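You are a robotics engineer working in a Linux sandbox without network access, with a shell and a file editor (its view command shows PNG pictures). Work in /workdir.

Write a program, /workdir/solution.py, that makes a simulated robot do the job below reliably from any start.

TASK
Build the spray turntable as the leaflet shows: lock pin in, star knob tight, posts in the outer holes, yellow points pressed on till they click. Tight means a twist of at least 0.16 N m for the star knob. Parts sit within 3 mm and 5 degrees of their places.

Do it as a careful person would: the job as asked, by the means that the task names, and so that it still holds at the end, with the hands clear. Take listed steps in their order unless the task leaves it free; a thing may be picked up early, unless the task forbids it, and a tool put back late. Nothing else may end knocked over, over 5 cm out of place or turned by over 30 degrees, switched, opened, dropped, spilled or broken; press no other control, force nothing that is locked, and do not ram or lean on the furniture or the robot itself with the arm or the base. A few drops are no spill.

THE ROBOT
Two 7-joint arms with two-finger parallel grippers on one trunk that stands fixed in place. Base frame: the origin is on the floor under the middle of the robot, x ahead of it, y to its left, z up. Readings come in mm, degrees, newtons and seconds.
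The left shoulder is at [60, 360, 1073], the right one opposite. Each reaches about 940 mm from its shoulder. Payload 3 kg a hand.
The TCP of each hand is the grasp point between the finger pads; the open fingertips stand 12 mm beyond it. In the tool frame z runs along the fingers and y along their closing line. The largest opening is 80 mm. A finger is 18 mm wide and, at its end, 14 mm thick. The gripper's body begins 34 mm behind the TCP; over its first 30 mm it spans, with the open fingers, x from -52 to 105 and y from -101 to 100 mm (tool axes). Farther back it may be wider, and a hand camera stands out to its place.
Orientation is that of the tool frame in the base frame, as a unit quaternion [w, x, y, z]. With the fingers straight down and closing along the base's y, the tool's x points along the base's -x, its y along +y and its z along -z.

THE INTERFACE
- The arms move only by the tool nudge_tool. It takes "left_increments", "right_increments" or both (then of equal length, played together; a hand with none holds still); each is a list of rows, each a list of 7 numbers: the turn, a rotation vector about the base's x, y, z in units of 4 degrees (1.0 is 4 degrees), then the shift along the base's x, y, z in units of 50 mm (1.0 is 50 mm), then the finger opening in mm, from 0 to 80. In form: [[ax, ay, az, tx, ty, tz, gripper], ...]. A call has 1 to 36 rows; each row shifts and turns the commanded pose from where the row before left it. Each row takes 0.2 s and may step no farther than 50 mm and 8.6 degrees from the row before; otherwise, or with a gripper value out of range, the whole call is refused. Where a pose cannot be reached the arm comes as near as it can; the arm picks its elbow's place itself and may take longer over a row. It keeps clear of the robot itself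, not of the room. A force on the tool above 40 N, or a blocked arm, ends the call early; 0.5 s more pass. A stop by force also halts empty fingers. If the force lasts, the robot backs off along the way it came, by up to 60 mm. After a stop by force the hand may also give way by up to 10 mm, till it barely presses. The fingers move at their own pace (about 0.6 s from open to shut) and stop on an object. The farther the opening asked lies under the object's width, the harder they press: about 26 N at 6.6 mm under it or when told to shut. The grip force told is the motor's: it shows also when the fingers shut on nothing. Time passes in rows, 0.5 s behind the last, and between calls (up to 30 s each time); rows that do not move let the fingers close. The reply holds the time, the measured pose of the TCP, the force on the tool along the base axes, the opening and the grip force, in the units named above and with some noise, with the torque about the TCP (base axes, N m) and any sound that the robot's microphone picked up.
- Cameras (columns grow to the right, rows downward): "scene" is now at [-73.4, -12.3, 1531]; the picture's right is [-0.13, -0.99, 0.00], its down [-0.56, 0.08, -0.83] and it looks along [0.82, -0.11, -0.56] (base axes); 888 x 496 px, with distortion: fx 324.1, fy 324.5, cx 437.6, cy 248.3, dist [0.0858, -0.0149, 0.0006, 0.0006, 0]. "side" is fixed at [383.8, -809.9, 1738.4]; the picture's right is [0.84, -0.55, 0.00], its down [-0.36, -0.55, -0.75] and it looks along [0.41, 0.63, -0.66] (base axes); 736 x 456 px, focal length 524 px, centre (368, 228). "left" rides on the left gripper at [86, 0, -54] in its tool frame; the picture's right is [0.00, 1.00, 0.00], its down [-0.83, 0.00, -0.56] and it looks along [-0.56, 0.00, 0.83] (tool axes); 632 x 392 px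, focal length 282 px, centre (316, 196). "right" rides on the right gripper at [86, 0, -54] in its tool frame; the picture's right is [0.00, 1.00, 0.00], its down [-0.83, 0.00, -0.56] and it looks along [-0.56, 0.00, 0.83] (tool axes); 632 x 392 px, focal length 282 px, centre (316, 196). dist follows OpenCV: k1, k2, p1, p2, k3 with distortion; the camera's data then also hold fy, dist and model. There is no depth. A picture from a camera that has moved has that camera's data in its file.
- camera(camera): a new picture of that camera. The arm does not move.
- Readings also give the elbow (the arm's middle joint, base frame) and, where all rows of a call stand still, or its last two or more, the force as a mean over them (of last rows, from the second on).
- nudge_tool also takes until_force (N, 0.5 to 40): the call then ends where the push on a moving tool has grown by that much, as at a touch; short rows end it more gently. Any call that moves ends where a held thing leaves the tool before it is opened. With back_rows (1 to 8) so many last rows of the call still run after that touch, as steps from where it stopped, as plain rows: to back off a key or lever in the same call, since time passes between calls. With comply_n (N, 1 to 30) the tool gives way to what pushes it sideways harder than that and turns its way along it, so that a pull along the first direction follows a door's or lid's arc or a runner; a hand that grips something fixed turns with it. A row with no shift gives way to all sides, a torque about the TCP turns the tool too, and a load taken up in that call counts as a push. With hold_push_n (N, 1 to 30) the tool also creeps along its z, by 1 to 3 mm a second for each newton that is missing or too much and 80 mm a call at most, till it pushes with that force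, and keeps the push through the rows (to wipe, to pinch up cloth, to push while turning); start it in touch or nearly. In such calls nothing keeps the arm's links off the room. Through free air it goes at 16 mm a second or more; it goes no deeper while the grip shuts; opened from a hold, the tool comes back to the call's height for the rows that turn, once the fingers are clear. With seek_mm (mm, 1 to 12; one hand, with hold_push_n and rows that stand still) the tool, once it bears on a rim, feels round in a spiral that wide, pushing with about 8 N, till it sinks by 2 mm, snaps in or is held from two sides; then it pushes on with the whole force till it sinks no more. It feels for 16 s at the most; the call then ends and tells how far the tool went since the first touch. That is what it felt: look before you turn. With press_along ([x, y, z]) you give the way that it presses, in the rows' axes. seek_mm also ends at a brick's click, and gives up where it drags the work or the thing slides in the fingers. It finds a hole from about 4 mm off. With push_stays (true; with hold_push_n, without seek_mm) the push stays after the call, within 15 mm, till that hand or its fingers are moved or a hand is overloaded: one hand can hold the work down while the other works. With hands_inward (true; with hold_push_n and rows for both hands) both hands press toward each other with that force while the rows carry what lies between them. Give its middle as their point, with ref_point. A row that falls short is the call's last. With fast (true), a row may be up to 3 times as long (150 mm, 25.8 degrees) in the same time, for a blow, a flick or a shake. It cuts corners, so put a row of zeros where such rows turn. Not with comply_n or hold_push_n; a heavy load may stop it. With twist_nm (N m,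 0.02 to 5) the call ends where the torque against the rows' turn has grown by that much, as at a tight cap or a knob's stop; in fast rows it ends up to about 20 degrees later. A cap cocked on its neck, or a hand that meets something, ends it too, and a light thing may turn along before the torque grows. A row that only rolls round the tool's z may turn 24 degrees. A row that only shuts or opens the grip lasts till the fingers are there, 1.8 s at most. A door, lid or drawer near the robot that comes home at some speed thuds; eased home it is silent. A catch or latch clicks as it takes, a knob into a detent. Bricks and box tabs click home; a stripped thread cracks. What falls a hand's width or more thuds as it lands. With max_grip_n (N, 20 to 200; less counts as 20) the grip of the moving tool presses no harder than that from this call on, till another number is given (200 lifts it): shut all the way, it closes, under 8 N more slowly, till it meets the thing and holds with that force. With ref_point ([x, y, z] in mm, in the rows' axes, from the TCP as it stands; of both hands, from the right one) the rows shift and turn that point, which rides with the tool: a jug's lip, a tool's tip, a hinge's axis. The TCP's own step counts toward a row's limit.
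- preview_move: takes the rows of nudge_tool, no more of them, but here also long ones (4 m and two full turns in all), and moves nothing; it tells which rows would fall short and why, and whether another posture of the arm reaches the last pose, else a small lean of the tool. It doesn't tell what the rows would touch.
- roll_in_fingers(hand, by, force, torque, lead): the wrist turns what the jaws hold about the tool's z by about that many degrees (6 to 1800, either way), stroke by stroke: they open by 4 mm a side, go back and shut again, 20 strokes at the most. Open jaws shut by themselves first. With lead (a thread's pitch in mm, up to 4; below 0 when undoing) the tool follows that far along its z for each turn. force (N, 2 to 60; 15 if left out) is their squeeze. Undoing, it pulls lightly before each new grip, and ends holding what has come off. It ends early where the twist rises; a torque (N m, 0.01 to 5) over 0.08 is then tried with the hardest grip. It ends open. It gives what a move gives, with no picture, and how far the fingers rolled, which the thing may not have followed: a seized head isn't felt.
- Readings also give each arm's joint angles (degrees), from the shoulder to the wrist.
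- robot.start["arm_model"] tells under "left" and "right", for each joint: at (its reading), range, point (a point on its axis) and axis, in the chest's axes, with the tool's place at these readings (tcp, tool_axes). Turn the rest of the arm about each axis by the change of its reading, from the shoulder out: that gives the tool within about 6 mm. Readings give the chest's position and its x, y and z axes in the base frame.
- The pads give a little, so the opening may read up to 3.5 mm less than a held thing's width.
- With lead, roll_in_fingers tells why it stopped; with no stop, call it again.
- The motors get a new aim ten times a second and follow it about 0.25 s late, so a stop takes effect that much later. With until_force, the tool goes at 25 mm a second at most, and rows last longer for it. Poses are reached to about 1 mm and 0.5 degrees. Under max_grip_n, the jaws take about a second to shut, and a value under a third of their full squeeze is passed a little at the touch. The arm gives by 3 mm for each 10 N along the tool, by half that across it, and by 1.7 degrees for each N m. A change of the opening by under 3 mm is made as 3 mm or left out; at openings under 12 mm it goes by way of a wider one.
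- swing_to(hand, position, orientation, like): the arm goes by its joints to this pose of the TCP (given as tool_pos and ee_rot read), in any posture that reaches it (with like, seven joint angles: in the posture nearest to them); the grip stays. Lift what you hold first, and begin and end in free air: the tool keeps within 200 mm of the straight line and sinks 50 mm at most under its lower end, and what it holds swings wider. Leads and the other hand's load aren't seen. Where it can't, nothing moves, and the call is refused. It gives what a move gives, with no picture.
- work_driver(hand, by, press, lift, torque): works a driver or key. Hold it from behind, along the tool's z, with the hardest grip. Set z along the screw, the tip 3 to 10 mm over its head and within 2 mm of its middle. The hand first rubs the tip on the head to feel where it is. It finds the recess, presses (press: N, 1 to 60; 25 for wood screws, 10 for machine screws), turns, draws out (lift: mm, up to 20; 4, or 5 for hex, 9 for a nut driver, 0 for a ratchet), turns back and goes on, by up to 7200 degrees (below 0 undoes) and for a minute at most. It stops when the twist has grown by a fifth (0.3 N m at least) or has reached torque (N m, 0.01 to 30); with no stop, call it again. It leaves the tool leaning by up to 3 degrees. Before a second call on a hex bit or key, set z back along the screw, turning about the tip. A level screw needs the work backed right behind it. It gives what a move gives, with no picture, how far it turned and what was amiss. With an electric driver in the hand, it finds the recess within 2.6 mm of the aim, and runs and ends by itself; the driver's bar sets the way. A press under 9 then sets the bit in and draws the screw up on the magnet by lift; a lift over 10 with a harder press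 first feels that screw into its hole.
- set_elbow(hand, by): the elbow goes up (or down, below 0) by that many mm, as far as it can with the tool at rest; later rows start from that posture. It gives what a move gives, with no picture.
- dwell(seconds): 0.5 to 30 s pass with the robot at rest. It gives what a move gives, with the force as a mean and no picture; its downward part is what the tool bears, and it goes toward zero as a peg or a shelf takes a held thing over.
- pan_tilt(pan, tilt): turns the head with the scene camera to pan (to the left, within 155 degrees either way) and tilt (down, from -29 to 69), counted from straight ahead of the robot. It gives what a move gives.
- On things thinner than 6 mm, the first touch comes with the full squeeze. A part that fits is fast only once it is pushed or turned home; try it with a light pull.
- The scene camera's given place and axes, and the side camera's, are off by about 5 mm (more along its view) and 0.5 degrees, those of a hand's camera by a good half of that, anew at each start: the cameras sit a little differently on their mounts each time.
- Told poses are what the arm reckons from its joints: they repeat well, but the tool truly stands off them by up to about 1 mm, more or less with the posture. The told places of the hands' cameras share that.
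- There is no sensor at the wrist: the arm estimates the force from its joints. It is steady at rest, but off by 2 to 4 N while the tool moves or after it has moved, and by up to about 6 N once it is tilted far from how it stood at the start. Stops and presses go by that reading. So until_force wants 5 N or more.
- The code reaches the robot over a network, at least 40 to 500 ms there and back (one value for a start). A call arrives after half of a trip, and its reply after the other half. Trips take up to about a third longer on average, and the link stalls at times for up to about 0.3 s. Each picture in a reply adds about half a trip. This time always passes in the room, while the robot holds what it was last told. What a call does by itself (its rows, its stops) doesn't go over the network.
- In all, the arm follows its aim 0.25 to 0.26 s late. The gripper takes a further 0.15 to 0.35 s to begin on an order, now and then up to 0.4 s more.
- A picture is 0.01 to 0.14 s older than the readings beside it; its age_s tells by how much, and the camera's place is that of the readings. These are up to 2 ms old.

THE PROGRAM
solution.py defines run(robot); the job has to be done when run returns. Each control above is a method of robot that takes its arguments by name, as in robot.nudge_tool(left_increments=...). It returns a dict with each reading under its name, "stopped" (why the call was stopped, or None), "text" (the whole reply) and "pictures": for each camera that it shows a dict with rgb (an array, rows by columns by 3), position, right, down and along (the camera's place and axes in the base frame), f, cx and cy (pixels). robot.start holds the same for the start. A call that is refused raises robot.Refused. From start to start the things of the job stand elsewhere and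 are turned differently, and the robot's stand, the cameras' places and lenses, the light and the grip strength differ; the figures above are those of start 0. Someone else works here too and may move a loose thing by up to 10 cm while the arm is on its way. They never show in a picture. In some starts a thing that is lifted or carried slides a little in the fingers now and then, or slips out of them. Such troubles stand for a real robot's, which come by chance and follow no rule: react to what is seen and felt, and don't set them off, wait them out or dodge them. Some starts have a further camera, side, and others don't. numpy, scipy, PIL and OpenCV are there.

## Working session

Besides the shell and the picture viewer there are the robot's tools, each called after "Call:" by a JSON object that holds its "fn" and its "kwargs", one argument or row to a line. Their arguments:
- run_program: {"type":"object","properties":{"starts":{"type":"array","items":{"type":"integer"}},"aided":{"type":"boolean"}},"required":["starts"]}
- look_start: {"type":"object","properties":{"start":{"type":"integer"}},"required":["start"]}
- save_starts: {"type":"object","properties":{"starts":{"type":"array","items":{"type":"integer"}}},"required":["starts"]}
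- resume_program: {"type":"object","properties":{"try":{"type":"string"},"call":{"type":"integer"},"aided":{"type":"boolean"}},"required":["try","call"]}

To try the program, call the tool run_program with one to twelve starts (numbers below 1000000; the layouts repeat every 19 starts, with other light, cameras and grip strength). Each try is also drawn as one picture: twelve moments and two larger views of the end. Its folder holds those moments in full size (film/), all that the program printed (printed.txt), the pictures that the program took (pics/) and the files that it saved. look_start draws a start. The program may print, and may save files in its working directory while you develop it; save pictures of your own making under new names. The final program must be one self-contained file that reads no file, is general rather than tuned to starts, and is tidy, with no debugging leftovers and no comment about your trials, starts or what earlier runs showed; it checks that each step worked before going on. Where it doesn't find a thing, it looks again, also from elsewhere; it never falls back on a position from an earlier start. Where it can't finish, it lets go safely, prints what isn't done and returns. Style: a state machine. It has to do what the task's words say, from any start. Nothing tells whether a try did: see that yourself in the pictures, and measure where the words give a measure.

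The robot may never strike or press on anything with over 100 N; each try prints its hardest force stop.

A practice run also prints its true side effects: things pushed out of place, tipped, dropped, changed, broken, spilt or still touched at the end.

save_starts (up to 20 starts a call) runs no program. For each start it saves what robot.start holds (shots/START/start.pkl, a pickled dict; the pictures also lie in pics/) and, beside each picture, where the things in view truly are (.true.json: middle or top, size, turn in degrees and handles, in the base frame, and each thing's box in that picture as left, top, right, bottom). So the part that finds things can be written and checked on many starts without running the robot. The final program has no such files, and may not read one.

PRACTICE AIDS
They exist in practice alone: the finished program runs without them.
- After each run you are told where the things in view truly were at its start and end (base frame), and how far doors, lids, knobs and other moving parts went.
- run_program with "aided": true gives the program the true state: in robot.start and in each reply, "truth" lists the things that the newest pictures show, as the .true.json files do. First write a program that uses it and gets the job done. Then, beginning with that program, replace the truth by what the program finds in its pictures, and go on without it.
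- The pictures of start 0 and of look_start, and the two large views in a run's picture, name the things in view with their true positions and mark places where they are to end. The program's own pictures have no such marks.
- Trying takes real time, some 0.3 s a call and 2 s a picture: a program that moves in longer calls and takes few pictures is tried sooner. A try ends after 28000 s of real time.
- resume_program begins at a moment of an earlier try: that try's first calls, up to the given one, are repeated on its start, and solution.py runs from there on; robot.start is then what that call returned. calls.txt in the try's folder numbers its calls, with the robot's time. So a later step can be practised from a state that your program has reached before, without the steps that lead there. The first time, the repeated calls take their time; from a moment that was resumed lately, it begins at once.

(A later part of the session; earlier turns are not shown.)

```bash
cd /workdir && cat src/50_room* src/55_plan* src/60_arm*
```

```text
# ----------------------------------------------------------------------------
# Room to move: heights over the bench, the arms' reach, and ways between poses
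# ----------------------------------------------------------------------------

BOARD_X, BOARD_Y = (-145, 215), (-430, 430)
LEAFLET = Shape().prism([(131, 0), (305, 0), (305, 314), (280, 314), (131, 60)], (-210, 210), turn(x=90))
OUT_OF_REACH = 50.0


class Room:
    """The height of the things on the bench, and of the gap under those that overhang, in the base's frame."""
    CELL = 1.5
    CORNER = np.array([-330.0, -660.0])
    COUNT = (500, 880)
    TO_GRID = np.diag([1 / CELL, 1 / CELL, 1, 1]) @ shift(*-CORNER)

    def __init__(self, bench, things, fenced=True):
        self.bench = bench
        x, y = (self.CORNER[i] + self.CELL * np.arange(self.COUNT[i]) for i in (0, 1))
        self.cells = np.stack(np.broadcast_arrays(x[:, None], y, 0.0), -1)
        off_board = np.maximum(np.abs(y) - BOARD_Y[1] - 15, x[:, None] - BOARD_X[1] - 15)
        self.heights = np.where(off_board > 80, 160, np.maximum(0.4 * off_board, 0)).astype(np.float32)
        self.heights[(x < BOARD_X[0] - 30) | (not fenced)] = 0
        self.floors, self.ceilings = self.heights.copy(), np.full(self.COUNT, 999, np.float32)
        for shape, pose in things:
            for solid in Shape().add(shape, inverse(bench) @ pose, edges=False).solids:
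                self._stack(*solid)
        self.grown = {0: self.heights}

    def _stack(self, normals, offsets, corners):
        low = np.maximum((corners.min(0)[:2] - self.CORNER) // self.CELL, 0).astype(int)
        high = np.maximum((corners.max(0)[:2] - self.CORNER) // self.CELL + 2, 0).astype(int)
        patch = np.s_[low[0]:high[0], low[1]:high[1]]
        feet = self.cells[patch]
        bottoms, tops = (z.reshape(feet.shape[:2]) for z in spans(normals, offsets, feet.reshape(-1, 3), 2))
        self.heights[patch] = np.fmax(self.heights[patch], tops)
        if corners[:, 2].min() > 40:
            self.ceilings[patch] = np.fmin(self.ceilings[patch], bottoms)
        else:
            self.floors[patch] = np.fmax(self.floors[patch], tops)

    def grown_by(self, margin):
        if margin not in self.grown:
            self.grown[margin] = cv2.dilate(self.heights, np.ones((2 * round(margin / self.CELL) + 1,) * 2))
        return self.grown[margin]

    def cell(self, points):
        places = carry(self.TO_GRID, points).T
        return tuple(np.clip(np.round(place).astype(int), 0, count - 1) for place, count in zip(places, self.COUNT))

    def over(self, points, margin=0):
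        """How far points of the robot's frame lie over the highest thing within the margin."""
        points = carry(inverse(self.bench), points)
        return points[:, 2] - self.grown_by(margin)[self.cell(points)]

    def lift(self, poses, points, margin=0, ducking=False):
        """How far each pose has to rise, or else to duck, for the points to be clear; below 0 where they are."""
        def depth(levels):
            return cv2.remap(levels, y, x, cv2.INTER_NEAREST, borderMode=cv2.BORDER_REPLICATE) - z

        local = np.float32(self.TO_GRID @ inverse(self.bench) @ np.reshape(poses, (-1, 4, 4)))
        points, lifts = np.float32(np.c_[points, np.ones(len(points))].T), [np.zeros(0)]
        for first in range(0, len(local), 100):
            x, y, z = (local[first:first + 100, axis] @ points for axis in range(3))
            sunk = depth(self.grown_by(margin))
            if ducking:
                sunk = np.maximum(np.minimum(sunk, -depth(self.ceilings)), depth(self.floors))
            lifts.append(sunk.max(1))
        return np.concatenate(lifts)


class Reach:
    """How hard it is for an arm to hold its tool at poses, from a model of its wrist."""
    TOOL_LENGTH, WRIST_OFFSET = 207.0, 88.0
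    MOST_LEAN = 75

    def __init__(self, model, chest):
        self.shoulder = chest + model["point"][0]
        self.roll_range = model["range"][6]
        self.roll_sense = math.copysign(1, np.dot(model["axis"][6], model["tool_axes"][2]))

    def wrist(self, poses, room):
        """The last joint's angle, the place of the wrist, and how far that has to rise to be clear."""
        x, z = poses[:, :3, 0], poses[:, :3, 2]
        flange = poses[:, :3, 3] - self.TOOL_LENGTH * z
        back = self.shoulder - flange
        back = unit(back - z * (back * z).sum(1, keepdims=True))
        angle = self.roll_sense * np.degrees(np.arctan2((np.cross(back, x) * z).sum(1), (back * x).sum(1)))
        middle, place = np.mean(self.roll_range), flange + self.WRIST_OFFSET * back
        depth = 85 + 60 * np.abs(np.cross(back, z)[:, 2])
        return wrap(angle - middle) + middle, place, depth - room.over(place, 60)

    def strain(self, poses, room, farthest=708):
        poses = np.reshape(poses, (-1, 4, 4))
        roll, wrist, lift = self.wrist(poses, room)
        stretch = np.linalg.norm(wrist - self.shoulder, axis=1)
        spare = np.minimum(roll - self.roll_range[0], self.roll_range[1] - roll)
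        lean = np.degrees(np.arccos(np.clip(-poses[:, 2, 2], -1, 1)))
        beyond = np.max([stretch - farthest, 235 - stretch, 14 - spare, lean - self.MOST_LEAN, lift - 0.1], axis=0)
        cost = (np.maximum(stretch - 660, 0) / 30) ** 2 + (np.maximum(310 - stretch, 0) / 40) ** 2
        cost += (np.maximum(50 - spare, 0) / 30) ** 2 + (roll / 200) ** 2 + (lean / 20) ** 2 + lean / 40
        return cost + (beyond > 0) * (OUT_OF_REACH + beyond)


def leaning(yaw, lean):
    """The tool turned by yaw and then leant by a level rotation vector."""
    return turn(lean[0], lean[1]) @ turn(z=yaw) @ DOWN


def yaw_and_lean(tool):
    axis = np.cross(-UP, tool[:3, 2])
    lean = unit(axis) * math.degrees(math.atan2(np.linalg.norm(axis), -tool[2, 2]))
    return yaw_of(turn(*-lean) @ tool @ DOWN), lean


def route(room, reach, start, end, points):
    """Poses that lead from above start to above end, with the points clear of the room."""
    (yaw, lean), (end_yaw, end_lean) = yaw_and_lean(start), yaw_and_lean(end)
    a, b = start[:3, 3], end[:3, 3]
    inward = unit((reach.shoulder - (a + b) / 2) * (1, 1, 0))
    short_way = wrap(end_yaw - yaw)
    options = []
    for swing, bow in itertools.product((short_way, short_way - math.copysign(360, short_way)), (0, 70, 150, -70)):
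        length = max(np.linalg.norm(b - a) + 2 * abs(bow), 3 * abs(swing), 3 * np.linalg.norm(end_lean - lean))
        t = np.linspace(0, 1, int(length / 12) + 2)
        poses = np.array([leaning(yaw + s * swing, lean + s * (end_lean - lean)) for s in t])
        poses[:, :3, 3] = a + t[:, None] * (b - a) + np.sin(math.pi * t)[:, None] * bow * inward
        z = poses[:, 2, 3] + np.maximum(room.lift(poses, points, 4.5), reach.wrist(poses, room)[2]).clip(0)
        z = (z - 0.8 * length * np.abs(t - t[:, None])).max(1)
        poses[:, 2, 3] = np.minimum(np.maximum.accumulate(z), np.maximum.accumulate(z[::-1])[::-1])
        off_table = BOARD_X[0] + 50 - carry(inverse(room.bench), poses[:, :3, 3])[:, 0].min()
        cost = reach.strain(poses, room).max() + length / 200 + z.max() / 60 + max(off_table, 0) / 10
        options.append((cost, poses))
    return min(options, key=lambda option: option[0])[1]


def viewpoints(reach, room, target, yaw, distance):
    """The easiest pose from which the hand's camera sees a point past the fingers, and its cost."""
    out = heading(target - reach.shoulder)
    poses, costs = [], []
    for swing, lean, farther in itertools.product((0, 25, -25, 50, -50), range(-20, 41, 10), (0, 40, 80)):
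        tool = leaning(yaw + swing, lean * toward(out - 90))
        seen = carry(CAMERA, (distance + farther) * unit([0, -0.15, 1]))
        tool[:3, 3] = target - tool[:3, :3] @ seen
        poses.append(tool)
        costs.append(abs(swing) / 20 + farther / 40)
    costs = np.array(costs) + reach.strain(poses, room)
    low = np.array(poses)[:, 2, 3] < room.bench[2, 3] + 150
    costs += OUT_OF_REACH * (low | (room.lift(poses, hand_points(80, 20, 20)) > 0))
    return poses[costs.argmin()], costs.min()
# ----------------------------------------------------------------------------
# Choosing a grasp that suits both where a part lies and where it has to go
# ----------------------------------------------------------------------------

OPEN_BY, LET_GO_BY = 14, 8
LOOK_FROM = 45.0
STROKE = 60
WAY_IN = 60.0


@dataclass(eq=False)
class Grip:
    """The tool's pose in the part's frame, the width between the fingers, and what it lacks in firmness."""
    pose: np.ndarray
    width: float
    cost: float = 0.0


@dataclass
class Move:
    """The part goes from source to goal: the seat of a step or, with no step, a spot on the board."""
    cost: float
    arm: "Arm" = None
    grip: Grip = None
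    source: np.ndarray = None
    goal: np.ndarray = None
    step: Step = None


@dataclass
class Station:
    """For each arm and grip, what it costs to have the part at a place, and which of its like poses it then has."""
    costs: np.ndarray
    poses: np.ndarray
    step: Step = None


@functools.lru_cache(maxsize=None)
def grips_of(kind):
    grips = []
    for hold in kind.holds:
        hand = hand_points(hold.width + LET_GO_BY, 0.5, 3)
        line, length = np.linspace(*hold.line, 60), math.dist(*hold.line)
        for tilt, back in itertools.product(hold.tilts, (0, 3, 5.5, 8)):
            pose = hold.frame @ turn(y=tilt) @ DOWN @ shift(z=-back)
            x, _, z = carry(inverse(pose), line).T
            firm, slight = (np.mean((np.abs(x) < 8) & (-5 < z) & (z < tip)) * length for tip in (6.6, 10.5))
            if slight > 1 and not kind.shape.contains(carry(pose, hand)).any():
                weakness = 1 - min(1, firm / min(8, 0.9 * length))
                grips.append(Grip(pose, hold.width, hold.cost + back / 4 + abs(tilt) / 100 + 9 * weakness ** 2))
    return grips


@functools.lru_cache(maxsize=None)
def fingertip_poses():
    """Poses of the tool in which the lowest spot of the shut fingers lies at the origin."""
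    leans = [(0, 0)] + [lean * toward(way) for lean in (8, 16, 25, 35, 45) for way in range(0, 360, 30)]
    tools = np.array([leaning(yaw, lean) for yaw in range(0, 360, 15) for lean in leans])
    tips = tools[:, :3, :3] @ finger_points(0, 0).T
    lowest = tips[:, 2:] < tips[:, 2:].min(2, keepdims=True) + 0.5
    tools[:, :3, 3] = -(tips * lowest).sum(2) / lowest.sum(2)
    return tools


def crowding(room, tools, width, spare):
    """What it costs to have the hand at these poses, opened by spare more than a width; infinite if it has no room."""
    costs = 8 * tools[:, 2, 1] ** 2
    checks = [(finger_points(width, 0.5), np.inf), (hand_points(width + LET_GO_BY, 0.5, 2.5), np.inf),
              (hand_points(width + spare, 1.5, 5), 1.5), (hand_points(width + spare, 3, 10), 0.5)]
    for points, penalty in checks:
        fitting = np.flatnonzero(np.isfinite(costs))
        costs[fitting[room.lift(tools[fitting], points) > 0]] += penalty
    return costs


def free_places(room, kind, rests):
    """Poses in which a part could lie on bare spots of the board, to either side of the base."""
    reach = np.abs(kind.shape.corners() - kind.middle)[:, 1:].max() + 25
    skin = kind.shape.skin(6, 6)
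    yaws = (90,) if kind is ROLLER else range(0, 360, 45)  # a roller must not roll to the table's edge
    for side in (1, -1):
        spots = room.bench @ np.array([shift(x, y * side) for x in range(-105, 121, 15) for y in range(125, 401, 15)])
        spots, bare = spots[room.over(spots[:, :3, 3], reach) > -1], []
        for x, y in ((-20, 230), (-80, 150), (20, 320)):
            apart = [spot for spot in spots if all(gap(spot, other) > 60 for other in bare)]
            bare += sorted(apart, key=lambda spot: gap(spot, room.bench @ shift(x, y * side)))[:1]
        for spot, rest in itertools.product(bare, rests):
            for yaw in (0,) if abs(rest[2, 2]) > 0.99 and kind.is_round else yaws:
                place = spot @ turn(z=yaw) @ shift(*-carry(rest, kind.middle)[:2]) @ rest
                if room.lift(raised(place, 10), skin, 4.5)[0] < 0.5:
                    yield place


class Planner:
    """Plans for one part, which is left out of the room. Poses of the tool near those that were tried cost more."""
    DETOUR, OUT_OF_TURN = 8.0, 3.0

    def __init__(self, arms, room, kind, grips=None, tried=()):
        self.arms, self.room, self.kind, self.tried = arms, room, kind, tried
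        self.grips = grips or grips_of(kind)
        self.frames = np.array([grip.pose for grip in self.grips])
        self.widths = np.array([grip.width for grip in self.grips])
        self.own = np.array([[grip.cost for grip in self.grips]] * len(arms))

    def staleness(self, tools):
        misses = [np.abs(tools - tool) for tool in self.tried]
        return sum(3 * ((miss[:, :3, :3].max((1, 2)) < 0.4) & (miss[:, :3, 3].max(1) < 4)) for miss in misses)

    def station(self, place, budget, spare=OPEN_BY, rise=LOOK_FROM, drops=(0,), strokes=(0,)):
        """The hand has to be able to rise from the place, to let go by one of the drops above it, and to turn."""
        spins, budget = np.array(self.kind.spins), np.minimum(budget, OUT_OF_REACH) + 0 * self.own
        poses, drops = np.concatenate([raised(place, drop) @ spins for drop in drops]), np.repeat(drops, len(spins))
        _, slope, down = np.einsum("pi,gij->jgp", poses[:, 2, :3], self.frames[:, :3, :3])
        g, p = np.nonzero((down < -0.2) & (np.abs(slope) < 0.4) & (budget.max(0) > 0)[:, None])
        worst = np.zeros((len(self.arms), len(g)))
        for stroke in strokes:
            tools = poses[p] @ turn(z=stroke) @ self.frames[g]
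            risen = tools + (rise - drops[p])[:, None, None] * (shift(z=1) - SAME)
            costs = np.array([np.maximum(arm.reach.strain(tools, self.room), arm.reach.strain(risen, self.room, 713))
                              for arm in self.arms]) + 2 * drops[p] / max(self.kind.drop, 1)
            costs += self.staleness(tools)
            for width in set(self.widths):
                some = (np.maximum(costs, worst) < budget[:, g]).any(0) & (self.widths[g] == width)
                costs[:, some] += crowding(self.room, tools[some], width, spare)
            worst = np.maximum(worst, costs)
        table = np.full((*self.own.shape, len(poses)), np.inf)
        table[:, g, p] = np.where(worst < budget[:, g], worst, np.inf)
        return Station(table.min(2), poses[table.argmin(2)])

    def seat(self, step, budget, place=None, extra=0.0):
        kind = self.kind
        station = self.station(step.place if place is None else place, budget - extra, LET_GO_BY, kind.lead + 15,
                               np.linspace(0, kind.drop, 7 if kind.drop else 1),
                               (0, -STROKE / 2, -STROKE) if kind is KNOB else (0,))
        return Station(station.costs + extra, station.poses, step)

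    def cheapest(self, source, ends):
        costs = np.array([self.own + source.costs + end.costs for end in ends])
        end, *best = np.unravel_index(costs.argmin(), costs.shape)
        if np.isinf(costs.min()):
            return Move(np.inf)
        return Move(costs.min(), self.arms[best[0]], self.grips[best[1]], source.poses[tuple(best)],
                    ends[end].poses[tuple(best)], ends[end].step)

    def to_seat(self, pose, steps, limit):
        """The first move of the cheapest way to one of the seats, by up to three stops on the board."""
        def seats(budget):
            return [self.seat(step, budget, extra=self.OUT_OF_TURN * i) for i, step in enumerate(steps)]

        source = self.station(pose, limit - self.own)
        direct = self.cheapest(source, seats(limit - self.own - source.costs))
        left = min(limit, direct.cost) - self.DETOUR - (self.own + source.costs).min()
        if left < 2:
            return direct
        rests = [rest for lean, rest in zip(self.kind.leans, self.kind.rests)
                 if lean == self.kind.leans[0] or 60 < lean < min(lean_of(pose) + 5, 110)]
        stops = [self.station(place, left - self.own) for place in free_places(self.room, self.kind, rests)]
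        last = ends = seats(left - self.own)
        for _ in range(3):
            onward = self.own + np.min([end.costs for end in ends], axis=0)
            ends = last + [Station(at.costs + self.DETOUR + (at.costs + onward).min(), at.poses) for at in stops]
        best = min(direct, self.cheapest(source, ends), key=lambda move: move.cost)
        return best if best.cost < limit else Move(np.inf)

    def pressing(self, tools):
        """What it costs each arm to bring the shut fingers to these poses, coming in along the tool."""
        costs = np.array([arm.reach.strain(tools, self.room) for arm in self.arms])
        for rise, back in ((0, 0), (7, WAY_IN), (7, WAY_IN / 3), (7, 2 * WAY_IN / 3)):
            some = np.flatnonzero(costs.min(0) < OUT_OF_REACH)
            poses = shift(z=rise) @ tools[some] @ shift(z=-back)
            costs[:, some[self.room.lift(poses, hand_points(0, 1.5, 3), ducking=back < WAY_IN) > 0]] = np.inf
        return costs

    def drag(self, pose):
        """A way to draw a hemmed-in part into the open under the shut fingers: the arm and the tool's two ends."""
        room, skin = self.room, carry(pose, self.kind.shape.skin(0, 2))
        ridge = skin[skin[:, 2] > skin[:, 2].max() - 0.8]
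        middle = ridge.mean(0)
        end = 0.6 * max(ridge - middle, key=np.linalg.norm)
        tools = np.concatenate([shift(*middle + side * end) @ fingertip_poses() for side in (0, 1, -1)])
        tools = tools[self.pressing(tools).min(0) < OUT_OF_REACH]
        tools = tools[::len(tools) // 300 + 1]
        crowd = cv2.GaussianBlur(np.minimum(room.heights, 80), (0, 0), 26)
        at_start, best = self.pressing(tools) + self.staleness(tools), (np.inf, None, None, None)
        for angle in range(0, 360, 30) if len(tools) else ():
            costs, blocked = at_start, 0.0
            for way in (shift(*length * toward(angle)) for length in (15, 30, 45, 60)):
                costs = np.maximum(costs, self.pressing(way @ tools))
                if costs.min() >= OUT_OF_REACH:
                    break
                blocked += max(room.lift(way, skin[::5], ducking=True)[0] - 2, 0)
                spot = carry(inverse(room.bench) @ way, middle)
                cost = costs.min() / 2 + blocked + crowd[room.cell(spot)] / 2 + 60 * (1 - on_board(spot))
                if cost < best[0]:
                    cost += min((self.own + self.station(way @ pose, 25).costs).min(), 25)
                arm, tool = np.unravel_index(costs.argmin(), costs.shape)
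                best = min(best, (cost, self.arms[arm], tools[tool], way @ tools[tool]), key=lambda option: option[0])
        return best[1:]
# ----------------------------------------------------------------------------
# An arm
# ----------------------------------------------------------------------------

class Trouble(Exception):
    """Something did not work; the text says what was seen or felt."""


def between(start, end, step, degrees=8.0):
    """The poses after start on the straight way to end."""
    length, angle = np.linalg.norm(end[:3, 3] - start[:3, 3]), np.linalg.norm(rotation_between(start, end))
    count = math.ceil(max(length / step, angle / degrees, 1e-6))
    return [blend(start, end, (i + 1) / count) for i in range(count)]


class Arm:
    def __init__(self, robot, name):
        self.robot, self.name, self.readings = robot, name, robot.start
        self.reach = Reach(robot.start["arm_model"][name], np.array(robot.start["chest position"], float))
        self.aim = self.tool
        self.opening = min(80.0, self.width)
        self.mount = None
        self.load = 0.0  # the width of what is held
        self.sounds = ""  # what was heard since the fingers last shut

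    def reading(self, key):
        return np.array(self.readings[f"{self.name}_{key}"], float)

    @property
    def tool(self):
        pose = shift(*self.reading("tool_pos"))
        pose[:3, :3] = Rotation.from_quat(np.roll(self.reading("ee_rot"), -1)).as_matrix()
        return pose

    @property
    def width(self):
        return float(self.reading("width"))

    def play(self, poses, still=0, **options):
        """Runs through the poses; returns why it stopped early, or None. Unasked stops are trouble."""
        poses = [self.aim, *poses]
        poses += poses[-1:] * still
        for first in range(0, len(poses) - 1, 36):
            some = poses[first:first + 37]
            rows = [np.r_[rotation_between(a, b) / 4, (b - a)[:3, 3] / 50, self.opening].tolist()
                    for a, b in zip(some, some[1:])]
            self.readings = self.robot.nudge_tool(**{f"{self.name}_increments": rows}, **options)
            stop = self.readings["stopped"]
            self.sounds += "".join(line for line in self.readings["text"].splitlines() if line.startswith("heard"))
            self.aim = self.tool if stop or "hold_push_n" in options else some[-1]
            if self.load and (self.width < self.load - 6 or "left the tool" in (stop or "")):
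                self.load = 0.0
                raise Trouble("the part has left the fingers")
            if stop and not options:
                raise Trouble(stop)
            if stop:
                return stop
        return None

    def glide(self, pose, step=15.0, still=0, **options):
        return self.play(between(self.aim, pose, step), still, **options)

    def settle(self, pose, tolerance=0.35):
        """Goes to a pose and takes out what the arm lags behind it."""
        self.glide(pose, still=1)
        for _ in range(4):
            miss, angle = pose[:3, 3] - self.tool[:3, 3], rotation_between(self.tool, pose)
            if np.linalg.norm(miss * (1, 1, 0.6)) < tolerance and np.linalg.norm(angle) < 0.6:
                return
            if np.linalg.norm(miss) > 20 or np.linalg.norm(angle) > 7:
                break
            self.aim = blend(pose, self.tool, 0.6 if np.linalg.norm(miss) < 3 else 1.0)
            self.play([pose], still=1)
        if np.linalg.norm(pose[:3, 3] - self.tool[:3, 3]) > 2:
            self.aim = self.tool
            raise Trouble(f"the {self.name} arm did not reach its pose")

    def travel(self, room, end, opening=None, cargo=np.zeros((0, 3))):
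        """Rises, and crosses to the lowest clear pose at or above the end."""
        openings = {round(self.width / 4) * 4, round((opening or self.width) / 4) * 4}
        points = np.vstack([hand_points(width, 8, 10) for width in openings] + [cargo])
        way = route(room, self.reach, self.aim, end, points)
        self.glide(way[0], 12.0)
        self.opening = self.opening if opening is None else opening
        way = list(way[:-1:2]) + [way[-1]]
        landing = [b[2, 3] < min(a[2, 3] - 8, way[-1][2, 3] + 50) for a, b in zip(way, way[1:])]
        self.play([pose for a, b, slowly in zip(way, way[1:], landing)
                   for pose in between(a, b, 13.0 if slowly else 36.0, 8.4)], still=1)
        if np.linalg.norm((self.tool - self.aim)[:3, 3]) > 4:
            self.settle(way[-1], 2.0)

    def lower(self, level, force):
        """Goes straight down to a height of the tool, or to a touch."""
        return self.glide(raised(self.aim, level - self.aim[2, 3]), 1.6, until_force=force)

    def seek(self, width):
        """Presses down and feels round for a way in."""
        self.play([], still=3, hold_push_n=10, seek_mm=width, press_along=[0, 0, -1])

    def is_wound_up(self):
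        return np.abs(self.reading("joint angles")[[0, 2, 4]]).max() > 115

    def unwind(self):
        """Takes the middle posture for the pose that the tool has; this needs free air."""
        self.readings = self.robot.swing_to(hand=self.name, position=self.reading("tool_pos").tolist(),
                                            orientation=self.reading("ee_rot").tolist(), like=[0, 0, 0, 90, 0, 90, 0])
        self.aim = self.tool

    def open(self, opening):
        self.opening, self.load = min(80.0, opening), 0.0
        self.play([], still=3)

    def shut(self, expected, leeway=0.0):
        """Grips; it is trouble if the fingers stop far from the expected width."""
        self.opening, self.sounds = 0.0, ""
        self.play([], still=4)
        if not expected - 4 - leeway < self.width < expected + 2.5 + leeway:
            raise Trouble(f"the fingers stopped at {self.width:.1f} mm, not at {expected:.0f}")
        self.load = self.width

    def look(self):
        view = View(self.robot.camera(camera=self.name)["pictures"][self.name], self.mount)
        view.tool = view.told @ inverse(CAMERA)
        view.blind.add(fingers_shape(self.width - 1, tips=10), inverse(view.pose) @ view.tool, edges=False)
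        return view
```

```bash
cd /workdir && sed -n 298,392p src/70_job.py
```

```text
        if self.room([part]).lift(tool, hand_points(opening, 1, 2.5))[0] > 0:
            opening = move.grip.width + LET_GO_BY
        if move.step and part.kind is PLATTER:
            arm.travel(self.room(), raised(move.goal @ move.grip.pose, part.kind.lead + 10), opening)
            host = self.sight_host([arm.look()], self.base, [(part.kind.shape, part.pose)])
            self.seat = self.seat if host is None else host @ self.step.seat
        arm.travel(self.room(), raised(tool, LOOK_FROM), opening)
        views, around = [arm.look()], self.things([part])
        if self.is_screwed_on(part):
            pose, _ = refine(views, KNOB.shape, part.pose, (0.5, 0.5, 1, 0.01, 0.01, 9), around, starts=KNOB.doubts)
        elif merged(around).hides(views[0].pose[:3, 3], carry(part.pose, part.kind.shape.skin(0, 5))).mean() > 0.6:
            pose = part.pose
        else:
            pose, share = refine(views, part.kind.shape, part.pose, LEVEL, around, starts=grid((-3, 0, 3), (-3, 0, 3)))
            if share < self.SEEN + (0.07 if self.step.tries < 3 else -0.03):
                raise Trouble(f"the {part.kind.name} is not where it was")
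        part.local = pose
        return self.grasp

    def grasp(self):
        arm, part = self.arm, self.part
        tool = part.pose @ self.move.grip.pose
        self.grasps.append(tool)
        between_fingers = UP - tool[2, 1] * tool[:3, 1]
        arm.settle(shift(*between_fingers * (arm.aim[2, 3] - tool[2, 3])) @ tool, 0.7)
        for force in (9, 12):
            if not arm.glide(raised(tool, 0.5), 4.0, until_force=force):
                break
        if arm.tool[2, 3] - tool[2, 3] > 3.5:
            raise Trouble("the fingers met something on the way down")
        arm.settle(raised(tool, max(arm.aim[2, 3] - tool[2, 3] - 0.5, 0)), 0.5)
        leeway, self.step.threaded = 3 * self.is_screwed_on(part), False
        arm.shut(self.move.grip.width, leeway)
        self.held = inverse(self.move.grip.pose)
        if part.kind in (KNOB, CONE) and self.step.holds(part.pose, 11):
            return self.tighten if part.kind is KNOB else self.click
        return self.carry

    def carry(self):
        arm, kind = self.arm, self.part.kind
        cargo = carry(self.held, kind.shape.skin(10, 6))
        arm.glide(raised(arm.aim, 12), 4.0)
        arm.travel(self.room([self.part]), self.move.goal @ inverse(self.held), cargo=cargo)
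        return self.align if self.move.step else self.set_down

    def align(self):
        """Sees the part in the fingers and its seat in one picture, and brings the one over the other."""
        arm, kind, step, move = self.arm, self.part.kind, self.step, self.move
        step.begun, view = True, arm.look()
        if not self.sight_held(view):
            arm.glide(raised(arm.aim, 35), still=2)
            view = arm.look()
            if not self.sight_held(view):
                raise Trouble(f"the {kind.name} is not seen in the fingers")
        for _ in range(4):
            slid = move.grip.pose @ self.held
            far, tilt = np.linalg.norm(slid[:3, 3]), np.linalg.norm(rotation_between(SAME, slid))
            if far > 4 or tilt > 6:
                planner = self.planner_in_hand()
                seat = planner.seat(step, np.inf)
                if np.isfinite(seat.costs[0, 0]):
                    move.grip, move.goal = planner.grips[0], seat.poses[0, 0]
                    return self.carry
                if far > 8 or tilt > 12:
                    raise Trouble(f"the {kind.name} has slid too far in the fingers")
                self.held[:3, :3] = move.grip.pose[:3, :3].T
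            relative, host = inverse(step.place) @ move.goal, None
            if kind is not PLATTER:
                host = self.sight_host([view], step.host.part, [(kind.shape, view.tool @ self.held)])
            if host is None and kind is CONE and self.knocks:
                self.unmount(step.host)
                raise Trouble("the post is not seen in its hole")
            self.seat = self.seat if host is None else host @ step.seat
            self.goal = self.seat @ relative
            over = raised(self.goal, self.seat[2, 3] + kind.lead + 6 - self.goal[2, 3]) @ inverse(self.held)
            if gap(arm.tool, over) < 3 and np.linalg.norm(rotation_between(arm.tool, over)) < 3:
                across = (0, -1.2, 1.2, -2.2, 2.2)[self.knocks] * unit(over[:3, 0] * (1, 1, 0))
                arm.settle(shift(*across) @ over)
                return self.line_up if kind is PIN else self.insert
            arm.settle(raised(over, 4), 0.7)
            view = arm.look()
            self.sight_held(view)
        raise Trouble(f"the {kind.name} does not come to rest over its seat")

    def line_up(self):
        """Dips the pin into the platter's notch and draws that over the socket; the platter turns freely."""
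        arm, platter = self.arm, next(part for part in self.parts if part.kind is PLATTER)
        around = self.things([platter, self.part]) + [(PIN.shape, arm.tool @ self.held)]
        seen, share = refine([arm.look()], PLATTER.shape, platter.pose, (1, 1, 0.1, 0.01, 0.01, 3), around,
                             starts=grid(rz=range(-44, 45, 4)))
        spindle, socket = self.base.pose[:3, 3], self.goal[:3, 3]
        off = wrap(yaw_of(seen) - yaw_of(self.base.pose), 180) * (share > self.SEEN)
        home, dip = self.goal @ inverse(self.held), 19

        def tool(angle, height):
```

```bash
cd /workdir && cp -r src src_v7 && cat dev/tail.py dev/x_drop.py dev/build.py && ls runs | tail -30
```

```text
# ======== development harness ========
import pickle, time as _time, os as _os
np.set_printoptions(precision=2, suppress=True, linewidth=200)
import builtins as _b
_LOG = open('log.txt', 'w')
def print(*a, **k):
    _b.print(*a, file=_LOG, flush=True)
    if a and isinstance(a[0], str) and not a[0].startswith((' ', '[', 'done')): _b.print(str(a[0])[:70])
_open = Arm.open
def _op(self, o):
    t = self.reading('wrist_torque')[2]; _open(self, o)
    if getattr(self.robot, 'state', '') == 'tighten': print('  stroke to w%.1f z%.1f twist %.1f,%.1f' % (self.width, self.tool[2, 3], *(self.tool - self.robot.job.seat)[:2, 3]))
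Arm.open = _op
DEBUG = []
_examine = Search.examine
def _ex(self, kind, spot, free):
    f = _examine(self, kind, spot, free); DEBUG.append((kind.name, spot, f)); return f
Search.examine = _ex
_KNOWN = ('time', 'left_', 'right_', 'chest', 'head pan', 'left joints', 'right joints', 'truth')
MOST_PICS = 300
Job.MOST_TROUBLES = 16
class _Spy:
    def __init__(s, robot): s.r = robot; s.start = robot.start; s.Refused = robot.Refused; s.n = 0; s.truth = robot.start.get('truth'); s.job = None; s.t = 0; s.pics = 0
    def __getattr__(s, name):
        f = getattr(s.r, name)
        def call(**kw):
            rep = f(**kw); s.n += 1
            s.t = rep.get('time', s.t)
            if rep.get('truth'): s.truth = rep['truth']
            if name == 'camera':
                p = dict(rep['pictures'][kw['camera']]); p['rgb'] = cv2.imencode('.png', p['rgb'])[1]
                j = s.job; a = j.arm
                pickle.dump({'pic': p, 'truth': rep.get('truth'), 'mount': a and a.mount, 'width': a and a.width, 'held': j.held, 'kind': j.part and j.part.kind.name, 'state': s.state, 'step': j.step and j.step.name,
                             'parts': [(q.kind.name, q.pose) for q in j.parts], 'part': j.parts.index(j.part) if j.part in j.parts else None}, open('v%03d.pkl' % s.n, 'wb'))
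                print('      pic', s.n); s.pics += 1
                if s.pics == MOST_PICS: raise GiveUp('dev: too many pictures')
            elif name != 'preview_move':
                extra = [l for l in rep['text'].split('\n') if l and not l.startswith(_KNOWN) and not l.startswith('stops so far')]
                for h in ('left', 'right'):
                    q = np.array(rep.get(h + '_joint angles', [0] * 7))
                    if (h + '_increments' in kw or kw.get('hand') == h) and (np.abs(q[[0, 2, 4]]).max() > 140 or name == 'swing_to'): print('      JOINTS #%d' % s.n, name, h, q.round())
                if extra:
                    h = 'left' if 'left_increments' in kw or kw.get('hand') == 'left' else 'right'
                    print('      #%d' % s.n, [k for k in kw if 'incr' not in k], [e[:170] for e in extra], rep[h + '_tool_pos'], rep[h + '_contact_force'])
            return rep
        return call
_NAMES = {'roller': 'nylon roller', 'bushing': 'bronze bushing', 'platter': 'platter', 'lock pin': 'lock pin', 'long arm': 'long arm', 'short arm': 'short arm', 'washer': 'thick washer', 'star knob': 'star knob', 'post': 'riser post', 'point': 'cone point'}
def _err(spy, kind, pose):
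    if not spy.truth: return ''
    c = carry(pose, kind.middle); T = [t for t in spy.truth if t['name'] == _NAMES.get(kind.name)]
    if not T: return 'err ?'
    t = min(T, key=lambda t: np.linalg.norm(c - t['centre']))
    return 'err %s tilt %s' % (c - t['centre'], t.get('tilt'))
def _vec(T): return np.r_[T[:3, 3], np.degrees(Rotation.from_matrix(T[:3, :3]).as_rotvec())]
def _wrap_state(name):
    f = getattr(Job, name)
    def g(self, *a, **k):
        spy = self.robot; spy.state = name; t0 = _time.process_time()
        if name in ('choose', 'survey'): _dump(self, name)
        old = list(self.parts)
        r = f(self, *a, **k)
        msg = ''
        if name == 'survey':
            msg = '\n' + '\n'.join('    %s %s lean %.0f %s' % (p.kind.name, carry(inverse(self.base.pose) @ p.pose, p.kind.middle), lean_of(p.pose), _err(spy, p.kind, p.pose)) for p in self.parts if p.host is None and p not in old)
            msg += '\n  SEARCH ' + '; '.join('%s %.2f' % (n, f.score) for n, _, f in DEBUG) + ' missing ' + str([k.name for k in KINDS if self.missing(k)]); DEBUG.clear()
            msg += '\n    base %s yaw %.2f ' % (self.base.pose[:3, 3], yaw_of(self.base.pose)) + ' '.join('%s %s' % (a.name, _vec(a.mount)) for a in self.arms if a.mount is not None)
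        if name == 'follow_base': msg = 'moved %s yaw %.1f' % ((self.base.pose - self.bench)[:3, 3], yaw_of(self.base.pose) - yaw_of(self.bench))
        if name == 'choose' and self.part is not None and r == self.approach:
            m = self.move; d = lambda T: 'yaw %.0f lean %.0f' % (yaw_and_lean(T)[0], np.linalg.norm(yaw_and_lean(T)[1]))
            msg = '== %s: %s cost %.1f grip %s %s -> %s mounting %s' % (self.step.name, m.arm.name, m.cost, m.grip.pose[:3, 3], d(m.source @ m.grip.pose), d(m.goal @ m.grip.pose), bool(m.step))
        if name == 'approach': msg = _err(spy, self.part.kind, self.part.pose)
        if name == 'grasp': msg = 'w %.1f gf %.0f q %s' % (self.arm.width, self.arm.reading('gripper_force'), self.arm.reading('joint angles').round())
        if name in ('align', 'insert') and self.held is not None:
            msg = 'inhand %s seat %s' % (_vec(self.held @ self.move.grip.pose), self.seat[:3, 3] - self.step.place[:3, 3])
            if name == 'insert': msg += ' at %s q %s' % ((self.arm.tool @ self.held)[:3, 3] - self.goal[:3, 3], self.arm.reading('joint angles').round())
        print('[%d t%.0f c%.1f] %s %s' % (spy.n, spy.t, _time.process_time() - t0, name, msg))
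        return r
    g.__name__ = name
    setattr(Job, name, g)
for _n in STATES: _wrap_state(_n)
_refine = refine
def refine(views, shape, pose, spread, *a, **k):
    r = _refine(views, shape, pose, spread, *a, **k)
    import sys
    who = sys._getframe(1).f_code.co_name
    if who in ('sight_host', 'sight_held', 'approach', 'verify', 'in_place', 'pushed_base'):
        D = r[0] @ inverse(pose); print('      %s q%.2f d %s r %s' % (who, r[1], r[0][:3, 3] - pose[:3, 3], _vec(D)[3:]))
    return r
def _dump(j, name):
    idx = lambda p: None if p is None else j.parts.index(p)
    pickle.dump({'parts': [(p.kind.name, p.local, idx(p.host)) for p in j.parts], 'steps': [idx(s.part) for s in j.steps], 'stands': [(next((k.name for k in KINDS if k.stand is s), None), p) for s, p in j.stands], 'flags': [(s.begun, s.threaded) for s in j.steps],
                 'arms': [(a.mount, 0) for a in j.arms], 'arm': j.arm and j.arms.index(j.arm), 'surveys': j.surveys, 'bench': j.bench, 'state': name, 'spot': j.spot, 'step': j.step and j.steps.index(j.step), 'secured': [s.secured for s in j.steps]}, open('%s%03d.pkl' % ('s' if name == 'choose' else 'u', j.robot.n), 'wb'))
def _load(j, f):
    d = pickle.load(open(f, 'rb')); K = {k.name: k for k in KINDS + (BASE,)}
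    j.parts = [Part(K[n], l) for n, l, _ in d['parts']]
    for p, (_, _, h) in zip(j.parts, d['parts']): p.host = None if h is None else j.parts[h]
    j.base = j.parts[0]; j.bench = d.get('bench', j.base.pose); j.steps = leaflet_steps(j.base)
    for s, i in zip(j.steps, d['steps']): s.part = None if i is None else j.parts[i]
    j.stands = [(K[n].stand if n else CHOCKS, p) for n, p in d['stands']]
    for a, (m, fee) in zip(j.arms, d['arms']): a.mount = m
    j.workers = [a for a in j.arms if a.mount is not None]
    for s, f in zip(j.steps, d.get('flags', ())): s.begun, s.threaded = f
    j.arm = None if d['arm'] is None else j.arms[d['arm']]; j.surveys = d['surveys']; j.spot = d.get('spot'); j.step = None if d.get('step') is None else j.steps[d['step']]
    for s, c in zip(j.steps, d.get('secured', ())): s.secured = c
    if j.step: j.step.begun = True
    return d.get('state', 'choose')
def run(robot):
    spy = _Spy(robot)
    if RESUME and 'arm_model' not in robot.start:
        robot.start['arm_model'] = pickle.load(open('/workdir/shots/0/start.pkl', 'rb'))['arm_model']
    job = Job(spy); spy.job = job
    if RESUME:
        job.find_base = getattr(job, _load(job, RESUME)); spy.n = int(_os.path.basename(RESUME)[1:-4])
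    import io, contextlib
    job.run()
MOST_PICS = 330
Job.MOST_TROUBLES = 22
_play = Arm.play
_D = {}
def play(self, poses, still=0, **options):
    spy = self.robot; job = spy.job
    if not _D:
        rng = np.random.default_rng(int(abs(sum(spy.start['pictures']['scene']['position'])) * 1000))
        picks = [int(rng.choice([0, 1, 2, 3, 4, 5, 5, 5, 6])), int(rng.choice([7, 8, 9, 10, 11, 12])), int(rng.choice(range(13, 19)))]
        _D.update({i: rng.uniform(0.3, 1.0) for i in picks}); _D[-1] = 0; print('  DROPS', _D)
    i = job.steps.index(job.step) if job.step in job.steps else None
    if spy.state == 'carry' and i in _D and job.move.step and still == 1 and len(poses) > 2 and self.load:
        k = max(1, round(_D.pop(i) * len(poses)) - 2)
        _play(self, poses[:k]); self.load = 0.0; self.opening = self.width + 14
        _play(self, poses[k:k + 3], still=2); self.opening = 0.0; _play(self, [], still=3)
        raise Trouble('DEV DROP of %s at %s' % (job.step.name[:12], carry(inverse(job.bench), self.tool[:3, 3]).round()))
    return _play(self, poses, still, **options)
Arm.play = play
import sys,glob
# build.py final | dev [resume.pkl] [extra.py]
src='\n\n'.join(open(f).read().rstrip('\n')+'\n' for f in sorted(glob.glob('/workdir/src/*.py')))
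if sys.argv[1]=='dev':
    res=[a for a in sys.argv[2:] if a.endswith('.pkl')]
    src+="\nRESUME=%r\nSTATES=[n for n in 'find_base find_cameras survey follow_base choose approach grasp carry align line_up insert tighten click set_down release verify inspect recover put_away drag finish'.split() if hasattr(Job,n)]\n"%('/workdir/'+res[0] if res else None)
    src+=open('/workdir/dev/tail.py').read()
    for a in sys.argv[2:]:
        if a.endswith('.py'): src+='\n'+open(a).read()
open('/workdir/solution.py','w').write(src); compile(src,'solution.py','exec'); print(len(src.splitlines()),'lines')
020_start64
021_start64
022_start64
023_start64
024_start65
024_start66
024_start67
024_start68
024_start69
024_start70
024_start71
024_start72
024_start78
024_start80
024_start81
024_start83
025_start67
026_start67
027_start84
027_start85
027_start86
027_start87
027_start88
027_start89
027_start90
027_start91
027_start92
027_start93
027_start96
027_start97
```

```bash
cd /workdir && cat dev/log.sh; S=1 dev/log.sh 027_start90 "roller 3" 60 | cut -c1-220; ls runs/027_start90 | head -80 | tr '\n' ' '
```

```text
#!/bin/bash
# log.sh run [pattern-from] [lines] ; S=1 keeps the sight lines
F="^      pic\|stroke to\|^    base \[\|^$"; [ -z "$S" ] && F="$F\|sight_\|^      approach q\|^      verify q\|\] carry\|\] release\|\] verify"
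awk -v p="${2:-.}" '$0~p{f=1} f' $(ls runs/$1/log.txt runs/$1/printed.txt 2>/dev/null | head -1) | grep -v "$F" | sed -e "s/the commanded pose now lies.*got//; s/the commanded pose is now the measured one//; s/the force on the tool changed by as much as was asked/TOUCH/; s/it sank and bears again, or is held from two sides/SANK/; s/the torque grew by the amount asked/TWIST/; s/stopped in //; s/\['hold_push_n', 'seek_mm', 'press_along'\]/SEEK/; s/\['until_force'\]//; s/tool went since the first touch//; s/ mounting True//; s/  */ /g" | cut -c1-190 | head -${3:-60}
[109 t177 c0.1] choose == roller 3 in its fork: right cost 2.1 grip [2.95 0. 0.52] yaw 1 lean 10 -> yaw 90 lean 10
 approach q0.72 d [-0.32 -0.63 0. ] r [ 0. 0. -1.37]
[112 t182 c0.2] approach 
[118 t191 c0.0] grasp w 27.2 gf 27 q [ 46. 32. 7. 87. -14. 56. 60.]
 #121 [] ['row 5 (right hand): the force on the tool passed its limit at 40 N (the readings are from after the stop); '] [541.4, 116.4, 1020.5] [1.2, -0.5, -0.1]
carry: row 5 (right hand): the force on the tool passed its limit at 40 N (the readings are from after the stop); 
[121 t194 c0.0] recover 
[121 t194 c0.0] put_away 
[124 t199 c0.1] carry 
 sight_held q0.75 d [-0.02 0.04 0.51] r [0. 0.04 0.01]
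 #128 ["row 12 (right hand): TOUCH; "] [525.4, 192.2, 993.2] [-0.2, 0.2, 0.5]
[128 t204 c0.1] set_down 
[132 t210 c0.0] release 
 pushed_base q0.00 d [0. 0. 0.] r [ 0. -0. -0.]
 pushed_base q0.00 d [-23.92 -24.08 0. ] r [ 0. -0. -0.]
 pushed_base q0.00 d [-11.96 -12.04 0. ] r [ 0. -0. -30.]
[144 t222 c3.5] survey 
 star knob [-62.88 211.71 15.3 ] lean 62 
 SEARCH star knob 0.49 missing []
[144 t222 c0.1] choose == roller 3 in its fork: right cost 2.4 grip [2.95 0. 0.52] yaw 0 lean 10 -> yaw 90 lean 10
 approach q0.65 d [-0.07 -0.16 0. ] r [ 0. 0. -0.61]
[147 t229 c0.1] approach 
[153 t238 c0.0] grasp w 27.2 gf 27 q [ 52. 42. 4. 70. -12. 63. 60.]
[156 t246 c0.1] carry 
 sight_held q0.68 d [ 0. -0.94 -0.3 ] r [0.11 0. 0.03]
 sight_held q0.73 d [ 0.01 -1.35 -0.13] r [0.5 0. 0.23]
 sight_host q0.38 d [-0.82 -1.15 0.01] r [-0. 0. -0.]
[161 t251 c0.2] align inhand [ 0.34 0. 0.55 -0. -0.11 -0.03] seat [-0.83 -1.15 0.01]
 #162 ["row 10 (right hand): TOUCH; "] [604.9, -198.6, 1032.8] [1.0, -0.3, 0.4]
 #163 SEEK ['the right : [-0.2, 2.4, -21.2]', 'row 3 (right hand): SANK; '] [604.7, -196.3, 1011.7] [0.7, 0.3, 1.9]
 sight_held q0.58 d [-0. -0.18 0.28] r [0.05 0. 0.02]
 sight_held q0.68 d [ 0.05 -1.92 0.74] r [-0.35 -0. 0.18]
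[164 t258 c0.1] insert inhand [ 0.37 -0.03 0.58 -0.03 0.25 -0.2 ] seat [-0.83 -1.15 0.01] at [ 0.11 1.93 -0.22] q [ 10. 6. 4. 121. 12. 51. -83.]
[168 t264 c0.0] release 
 sight_host q0.39 d [-0.56 -1.06 0.05] r [-0. 0. -0.]
 verify q0.72 d [-0.52 0.38 0.56] r [-0.28 0.01 0.1 ]
done: roller 3 in its fork
[169 t264 c0.1] verify 
[169 t264 c0.1] choose == roller 4 in its fork: left cost 1.7 grip [3. 0. 0.] yaw -1 lean 0 -> yaw -180 lean 0
 approach q0.67 d [-0.46 1. 0. ] r [ 0. 0. -0.21]
[174 t275 c0.2] approach 
[180 t284 c0.0] grasp w 27.2 gf 27 q [ 10. -3. 10. 135. 1. 49. 18.]
carry: DEV DROP of roller 4 in at [-62. 21. 67.]
[187 t298 c0.0] recover 
 pushed_base q0.53 d [0.47 0.4 0.3 ] r [0. 0. 0.12]
 pushed_base q0.52 d [0.7 0.56 0. ] r [0. 0. 0.]
 pushed_base q0.53 d [0.69 0.86 0. ] r [0. 0. 0.23]
[199 t311 c7.8] survey 
 roller [-36.49 166.45 13. ] lean 39 
 SEARCH roller 0.60; long arm 0.04; long arm 0.05; long arm 0.09; long arm 0.15; long arm 0.16; long arm 0.29 missing ['long arm']
 pushed_base q0.46 d [-0.04 -0.13 0.22] r [-0. 0. -0.15]
 pushed_base q0.45 d [-0.43 -0.35 0. ] r [-0. 0. -0.]
 pushed_base q0.46 d [-0.07 -0.72 0. ] r [-0. 0. -0.31]
[241 t368 c6.6] survey 
 long arm [ 47.86 -395.79 9. ] lean 0 
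 SEARCH long arm 0.75 missing []
[241 t368 c0.1] choose == roller 4 in its fork: left cost 10.6 grip [ 3.54 0. -4.21] yaw -77 lean 1 -> yaw -180 lean 50
 approach q0.47 d [-0.43 -0.5 0. ] r [-0. 0. 0.95]
[246 t385 c0.2] approach 
[254 t396 c0.0] grasp w 27.2 gf 27 q [ 46. 14. -14. 112. 5. 54. -46.]
calls.txt film film.png log.txt pics printed.txt s062.pkl s086.pkl s109.pkl s144.pkl s169.pkl s241.pkl s274.pkl s297.pkl s327.pkl s365.pkl s403.pkl s436.pkl s505.pkl s540.pkl s575.pkl s610.pkl s680.pkl s715.pkl s749.pkl s784.pkl s850.pkl s884.pkl s918.pkl s953.pkl solution.py u036.pkl u132.pkl u187.pkl u199.pkl u379.pkl u412.pkl u447.pkl u516.pkl u551.pkl u586.pkl u624.pkl u691.pkl u725.pkl u760.pkl u794.pkl u860.pkl u894.pkl u929.pkl v006.pkl v010.pkl v014.pkl v018.pkl v024.pkl v028.pkl v032.pkl v036.pkl v040.pkl v044.pkl v048.pkl v054.pkl v058.pkl v062.pkl v065.pkl v074.pkl v081.pkl v086.pkl v089.pkl v101.pkl v104.pkl v109.pkl v112.pkl v125.pkl v136.pkl v140.pkl v144.pkl v147.pkl v157.pkl v164.pkl v169.pkl 
```

```bash
cd /workdir && cat src/35_hand.py; sed -n 268,300p src/70_job.py; cat dev/t8.py dev/t14.py
```

```text
# ----------------------------------------------------------------------------
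# The hand, in the tool's frame
# ----------------------------------------------------------------------------

CAMERA = shift(86, 0, -54.5) @ turn(y=-34.25) @ turn(z=90)
SIDEWAYS = np.array([[0.0, 0, 1, 0], [1, 0, 0, 0], [0, 1, 0, 0], [0, 0, 0, 1]])


def fingers_shape(opening, tips=8.85):
    """The fingers, with the edges that the hand's camera sees of them."""
    shape = Shape()
    for side in (SAME, turn(z=180)):
        at = side @ shift(y=opening / 2) @ SIDEWAYS
        shape.prism([(0, -6.3), (15.5, -6.3), (14.2, tips), (0, tips)], (-9, 9), at)
        shape.prism([(13, -18), (25, -20), (15.5, -6.3), (8, -6.3)], (-9, 9), at)
        shape.prism([(10, -34), (26, -34), (25, -18), (10, -18)], (-10, 10), at)
    edges = [((9, 1.5, 8.85), (9, 14.2, 8.85)), ((9, 9.2, 8.85), (9, 9.3, -5.3)), ((9, 14.2, 7.8), (9, 14.3, -5.3)),
             ((-8.4, 1.5, -6.3), (-8.4, 8, -6.3)), ((-8.4, 8, -6.3), (9, 8.1, -6.3)),
             ((9, 15.5, -6.3), (9, 24.5, -20)), ((-8.4, 8, -7.3), (-8.4, 12.5, -16))]
    for side, ends in itertools.product((1, -1), edges):
        shape.line(*[(x, side * (opening / 2 + y), z) for x, y, z in ends])
    return shape


def body_shape():
    shape = Shape().prism([(-31, -100), (31, -100), (20, -34), (-20, -34)], (-101, 101), turn(x=90))
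    shape.box((-52, -30), (-16, 16), (-82, -44), edges=False).box((77, 109), (-14, 14), (-82, -50), edges=False)
    shape.box((25, 78), (-8, 8), (-100, -65), edges=False)
    return shape.round([(52, -250), (48, -100)])


@functools.lru_cache(maxsize=None)
def finger_points(opening, margin):
    return fingers_shape(opening, tips=12).skin(margin, 4)


@functools.lru_cache(maxsize=None)
def hand_points(opening, finger_margin, body_margin):
    fingers = finger_points(opening, finger_margin)
    fine, coarse = body_shape().skin(body_margin, 4.5), body_shape().skin(body_margin, 10)
    return np.vstack([fingers, fine[fine[:, 2] > -46], coarse[coarse[:, 2] <= -46]]).astype(np.float32)
                self.mount(step, part, step.final)
                return self.choose
            if to_secure and step.holds(part.pose, 11):
                seat = planners[part].seat(step, np.inf, part.pose)
                self.step, self.part, self.move = step, part, planners[part].cheapest(seat, [seat])
                return self.approach if self.move.arm else self.survey
        fallen = [part for part in parts if self.has_fallen(part)]
        choices = [(fallen, steps), (parts, steps[:1]), (parts, steps[1:])]
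        for (some, seats), limit in itertools.product(choices, (7, 14, 200)):
            for part in some if seats else ():
                move = planners[part].to_seat(part.pose, seats, limit)
                if move.arm:
                    self.step, self.part, self.move, limit = move.step or first, part, move, move.cost
            if self.part:
                return self.approach
        self.part = parts[first.tries % len(parts)] if parts else None
        return self.drag if parts else self.survey

    def has_fallen(self, part):
        upright = abs(part.pose[2, 2]) < 0.2 if part.kind is ROLLER else part.pose[2, 2] > 0.98
        return not upright or gap(part.pose, self.base.pose) < BASE_RADIUS + 60

    # --- states: bringing a part to its seat -----------------------------------

    def approach(self):
        """Looks at the part once more from just above it."""
        arm, part, move = self.move.arm, self.part, self.move
        self.use(arm)
        part.local, self.seat = move.source, self.step.place
        tool, opening = part.pose @ move.grip.pose, move.grip.width + OPEN_BY
        if self.room([part]).lift(tool, hand_points(opening, 1, 2.5))[0] > 0:
            opening = move.grip.width + LET_GO_BY
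        if move.step and part.kind is PLATTER:
# t8.py RUN Uindex... : replay surveys offline
exec(open('/workdir/dev/lib.py').read())
_t=open('/workdir/dev/tail.py').read(); exec(_t[_t.index('def _load'):_t.index('def run(robot)')])
class R_: pass
def survey_views(R,n0):
    marks=sorted(int(os.path.basename(f)[1:-4]) for f in glob.glob(R+'[su]*.pkl')); n1=min([m for m in marks if m>n0]+[99999])
    fs=sorted((int(os.path.basename(f)[1:-4]),f) for f in glob.glob(R+'v*.pkl'))
    vs=[loadv(f) for n,f in fs if n0<n<=n1]
    return [(v,d) for v,d in vs if d['mount'] is not None and d['state']=='survey'],n1
def job_at(R,f):
    st=int(R.rstrip('/').split('start')[1]); r=R_(); r.start=pickle.load(open('/workdir/shots/%d/start.pkl'%(st%19),'rb')); j=Job(r); _load(j,f); return j
def report(j,TP,old=()):
    bad=[]
    for p in j.parts:
        if p is j.base or p.host is not None: continue
        if not any(k is p.kind and alike(k,p.pose,q,4.5,12) for k,q in TP): bad.append('%s%s %s lean %.0f'%('' if p in old else 'NEW ',p.kind.name,carry(inverse(j.base.pose),p.middle).round(),lean_of(p.pose)))
    return 'missing %s wrong %s'%([k.name for k in KINDS if j.missing(k)],bad)
if __name__=='__main__' and 'NORUN' not in globals():
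    R='runs/'+sys.argv[1]+'/'; st=int(sys.argv[1].split('start')[1]); TB=true_base(st); TP=true_parts(TB)+[(PLATTER,TB@shift(z=48))]
    first=min(glob.glob(R+'s*.pkl'),key=lambda f:int(os.path.basename(f)[1:-4]))
    verbose=os.environ.get('V')
    for a in sys.argv[2:]:
        fresh=a.endswith('f'); n0=int(a.rstrip('f')); vs,n1=survey_views(R,n0)
        if n0==0: j=job_at(R,first); j.parts=[j.base]; j.stands=[]; j.step=None
        else:
            j=job_at(R,R+'u%03d.pkl'%n0); j.parts=[p for p in j.parts if p is j.base or p.host]
            if fresh: j.stands=[]
            else:
                j.parts+=[Part(k,p) for k,p in true_parts(TB) if k not in (ROLLER,BUSHING,PLATTER)]
                j.stands=[(p.kind.stand,raised(p.pose,-p.kind.raised)) for p in j.parts if p.kind.stand]
        old=list(j.parts); DEBUG.clear(); DEBUG2.clear(); t0=time.time(); j.recognise([v for v,d in vs])
        print(a,len(vs),'views %.0fs'%(time.time()-t0),report(j,TP,old),'dropped',[p.kind.name for p in old if p not in j.parts])
        print('    ',' '.join('%s %.2f'%(n[:5],f.score) for n,_,f in DEBUG))
        if verbose:
            for e in DEBUG2:
                if e[0] in verbose.split(','): print('       ',*e)
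exec(open('/workdir/dev/lib.py').read())
# t14.py RUN:n ... : whole pictures with all known parts drawn in
ims=[]; K={k.name:k for k in KINDS+(BASE,)}
for a in sys.argv[1:]:
    R,n=a.split(':'); fs=sorted(glob.glob(f'/workdir/runs/{R}/v*.pkl'),key=lambda f:abs(int(f.split('/v')[-1][:-4])-int(n)))
    v,d=loadv(fs[0]); it=[(K[k].shape,p) for k,p in d['parts'] if k==d['kind'] or d['kind'] is None and k!='base']
    if d['held'] is not None: it=[(K[d['kind']].shape,v.tool@d['held'])]
    v.rgb=255*(v.rgb/255)**0.75
    ims.append(cv2.resize(overlay(v,it,sc=2,crop=False)[0:600,180:1080],(750,500),interpolation=cv2.INTER_AREA))
sheet('a',ims,W=1500)
```

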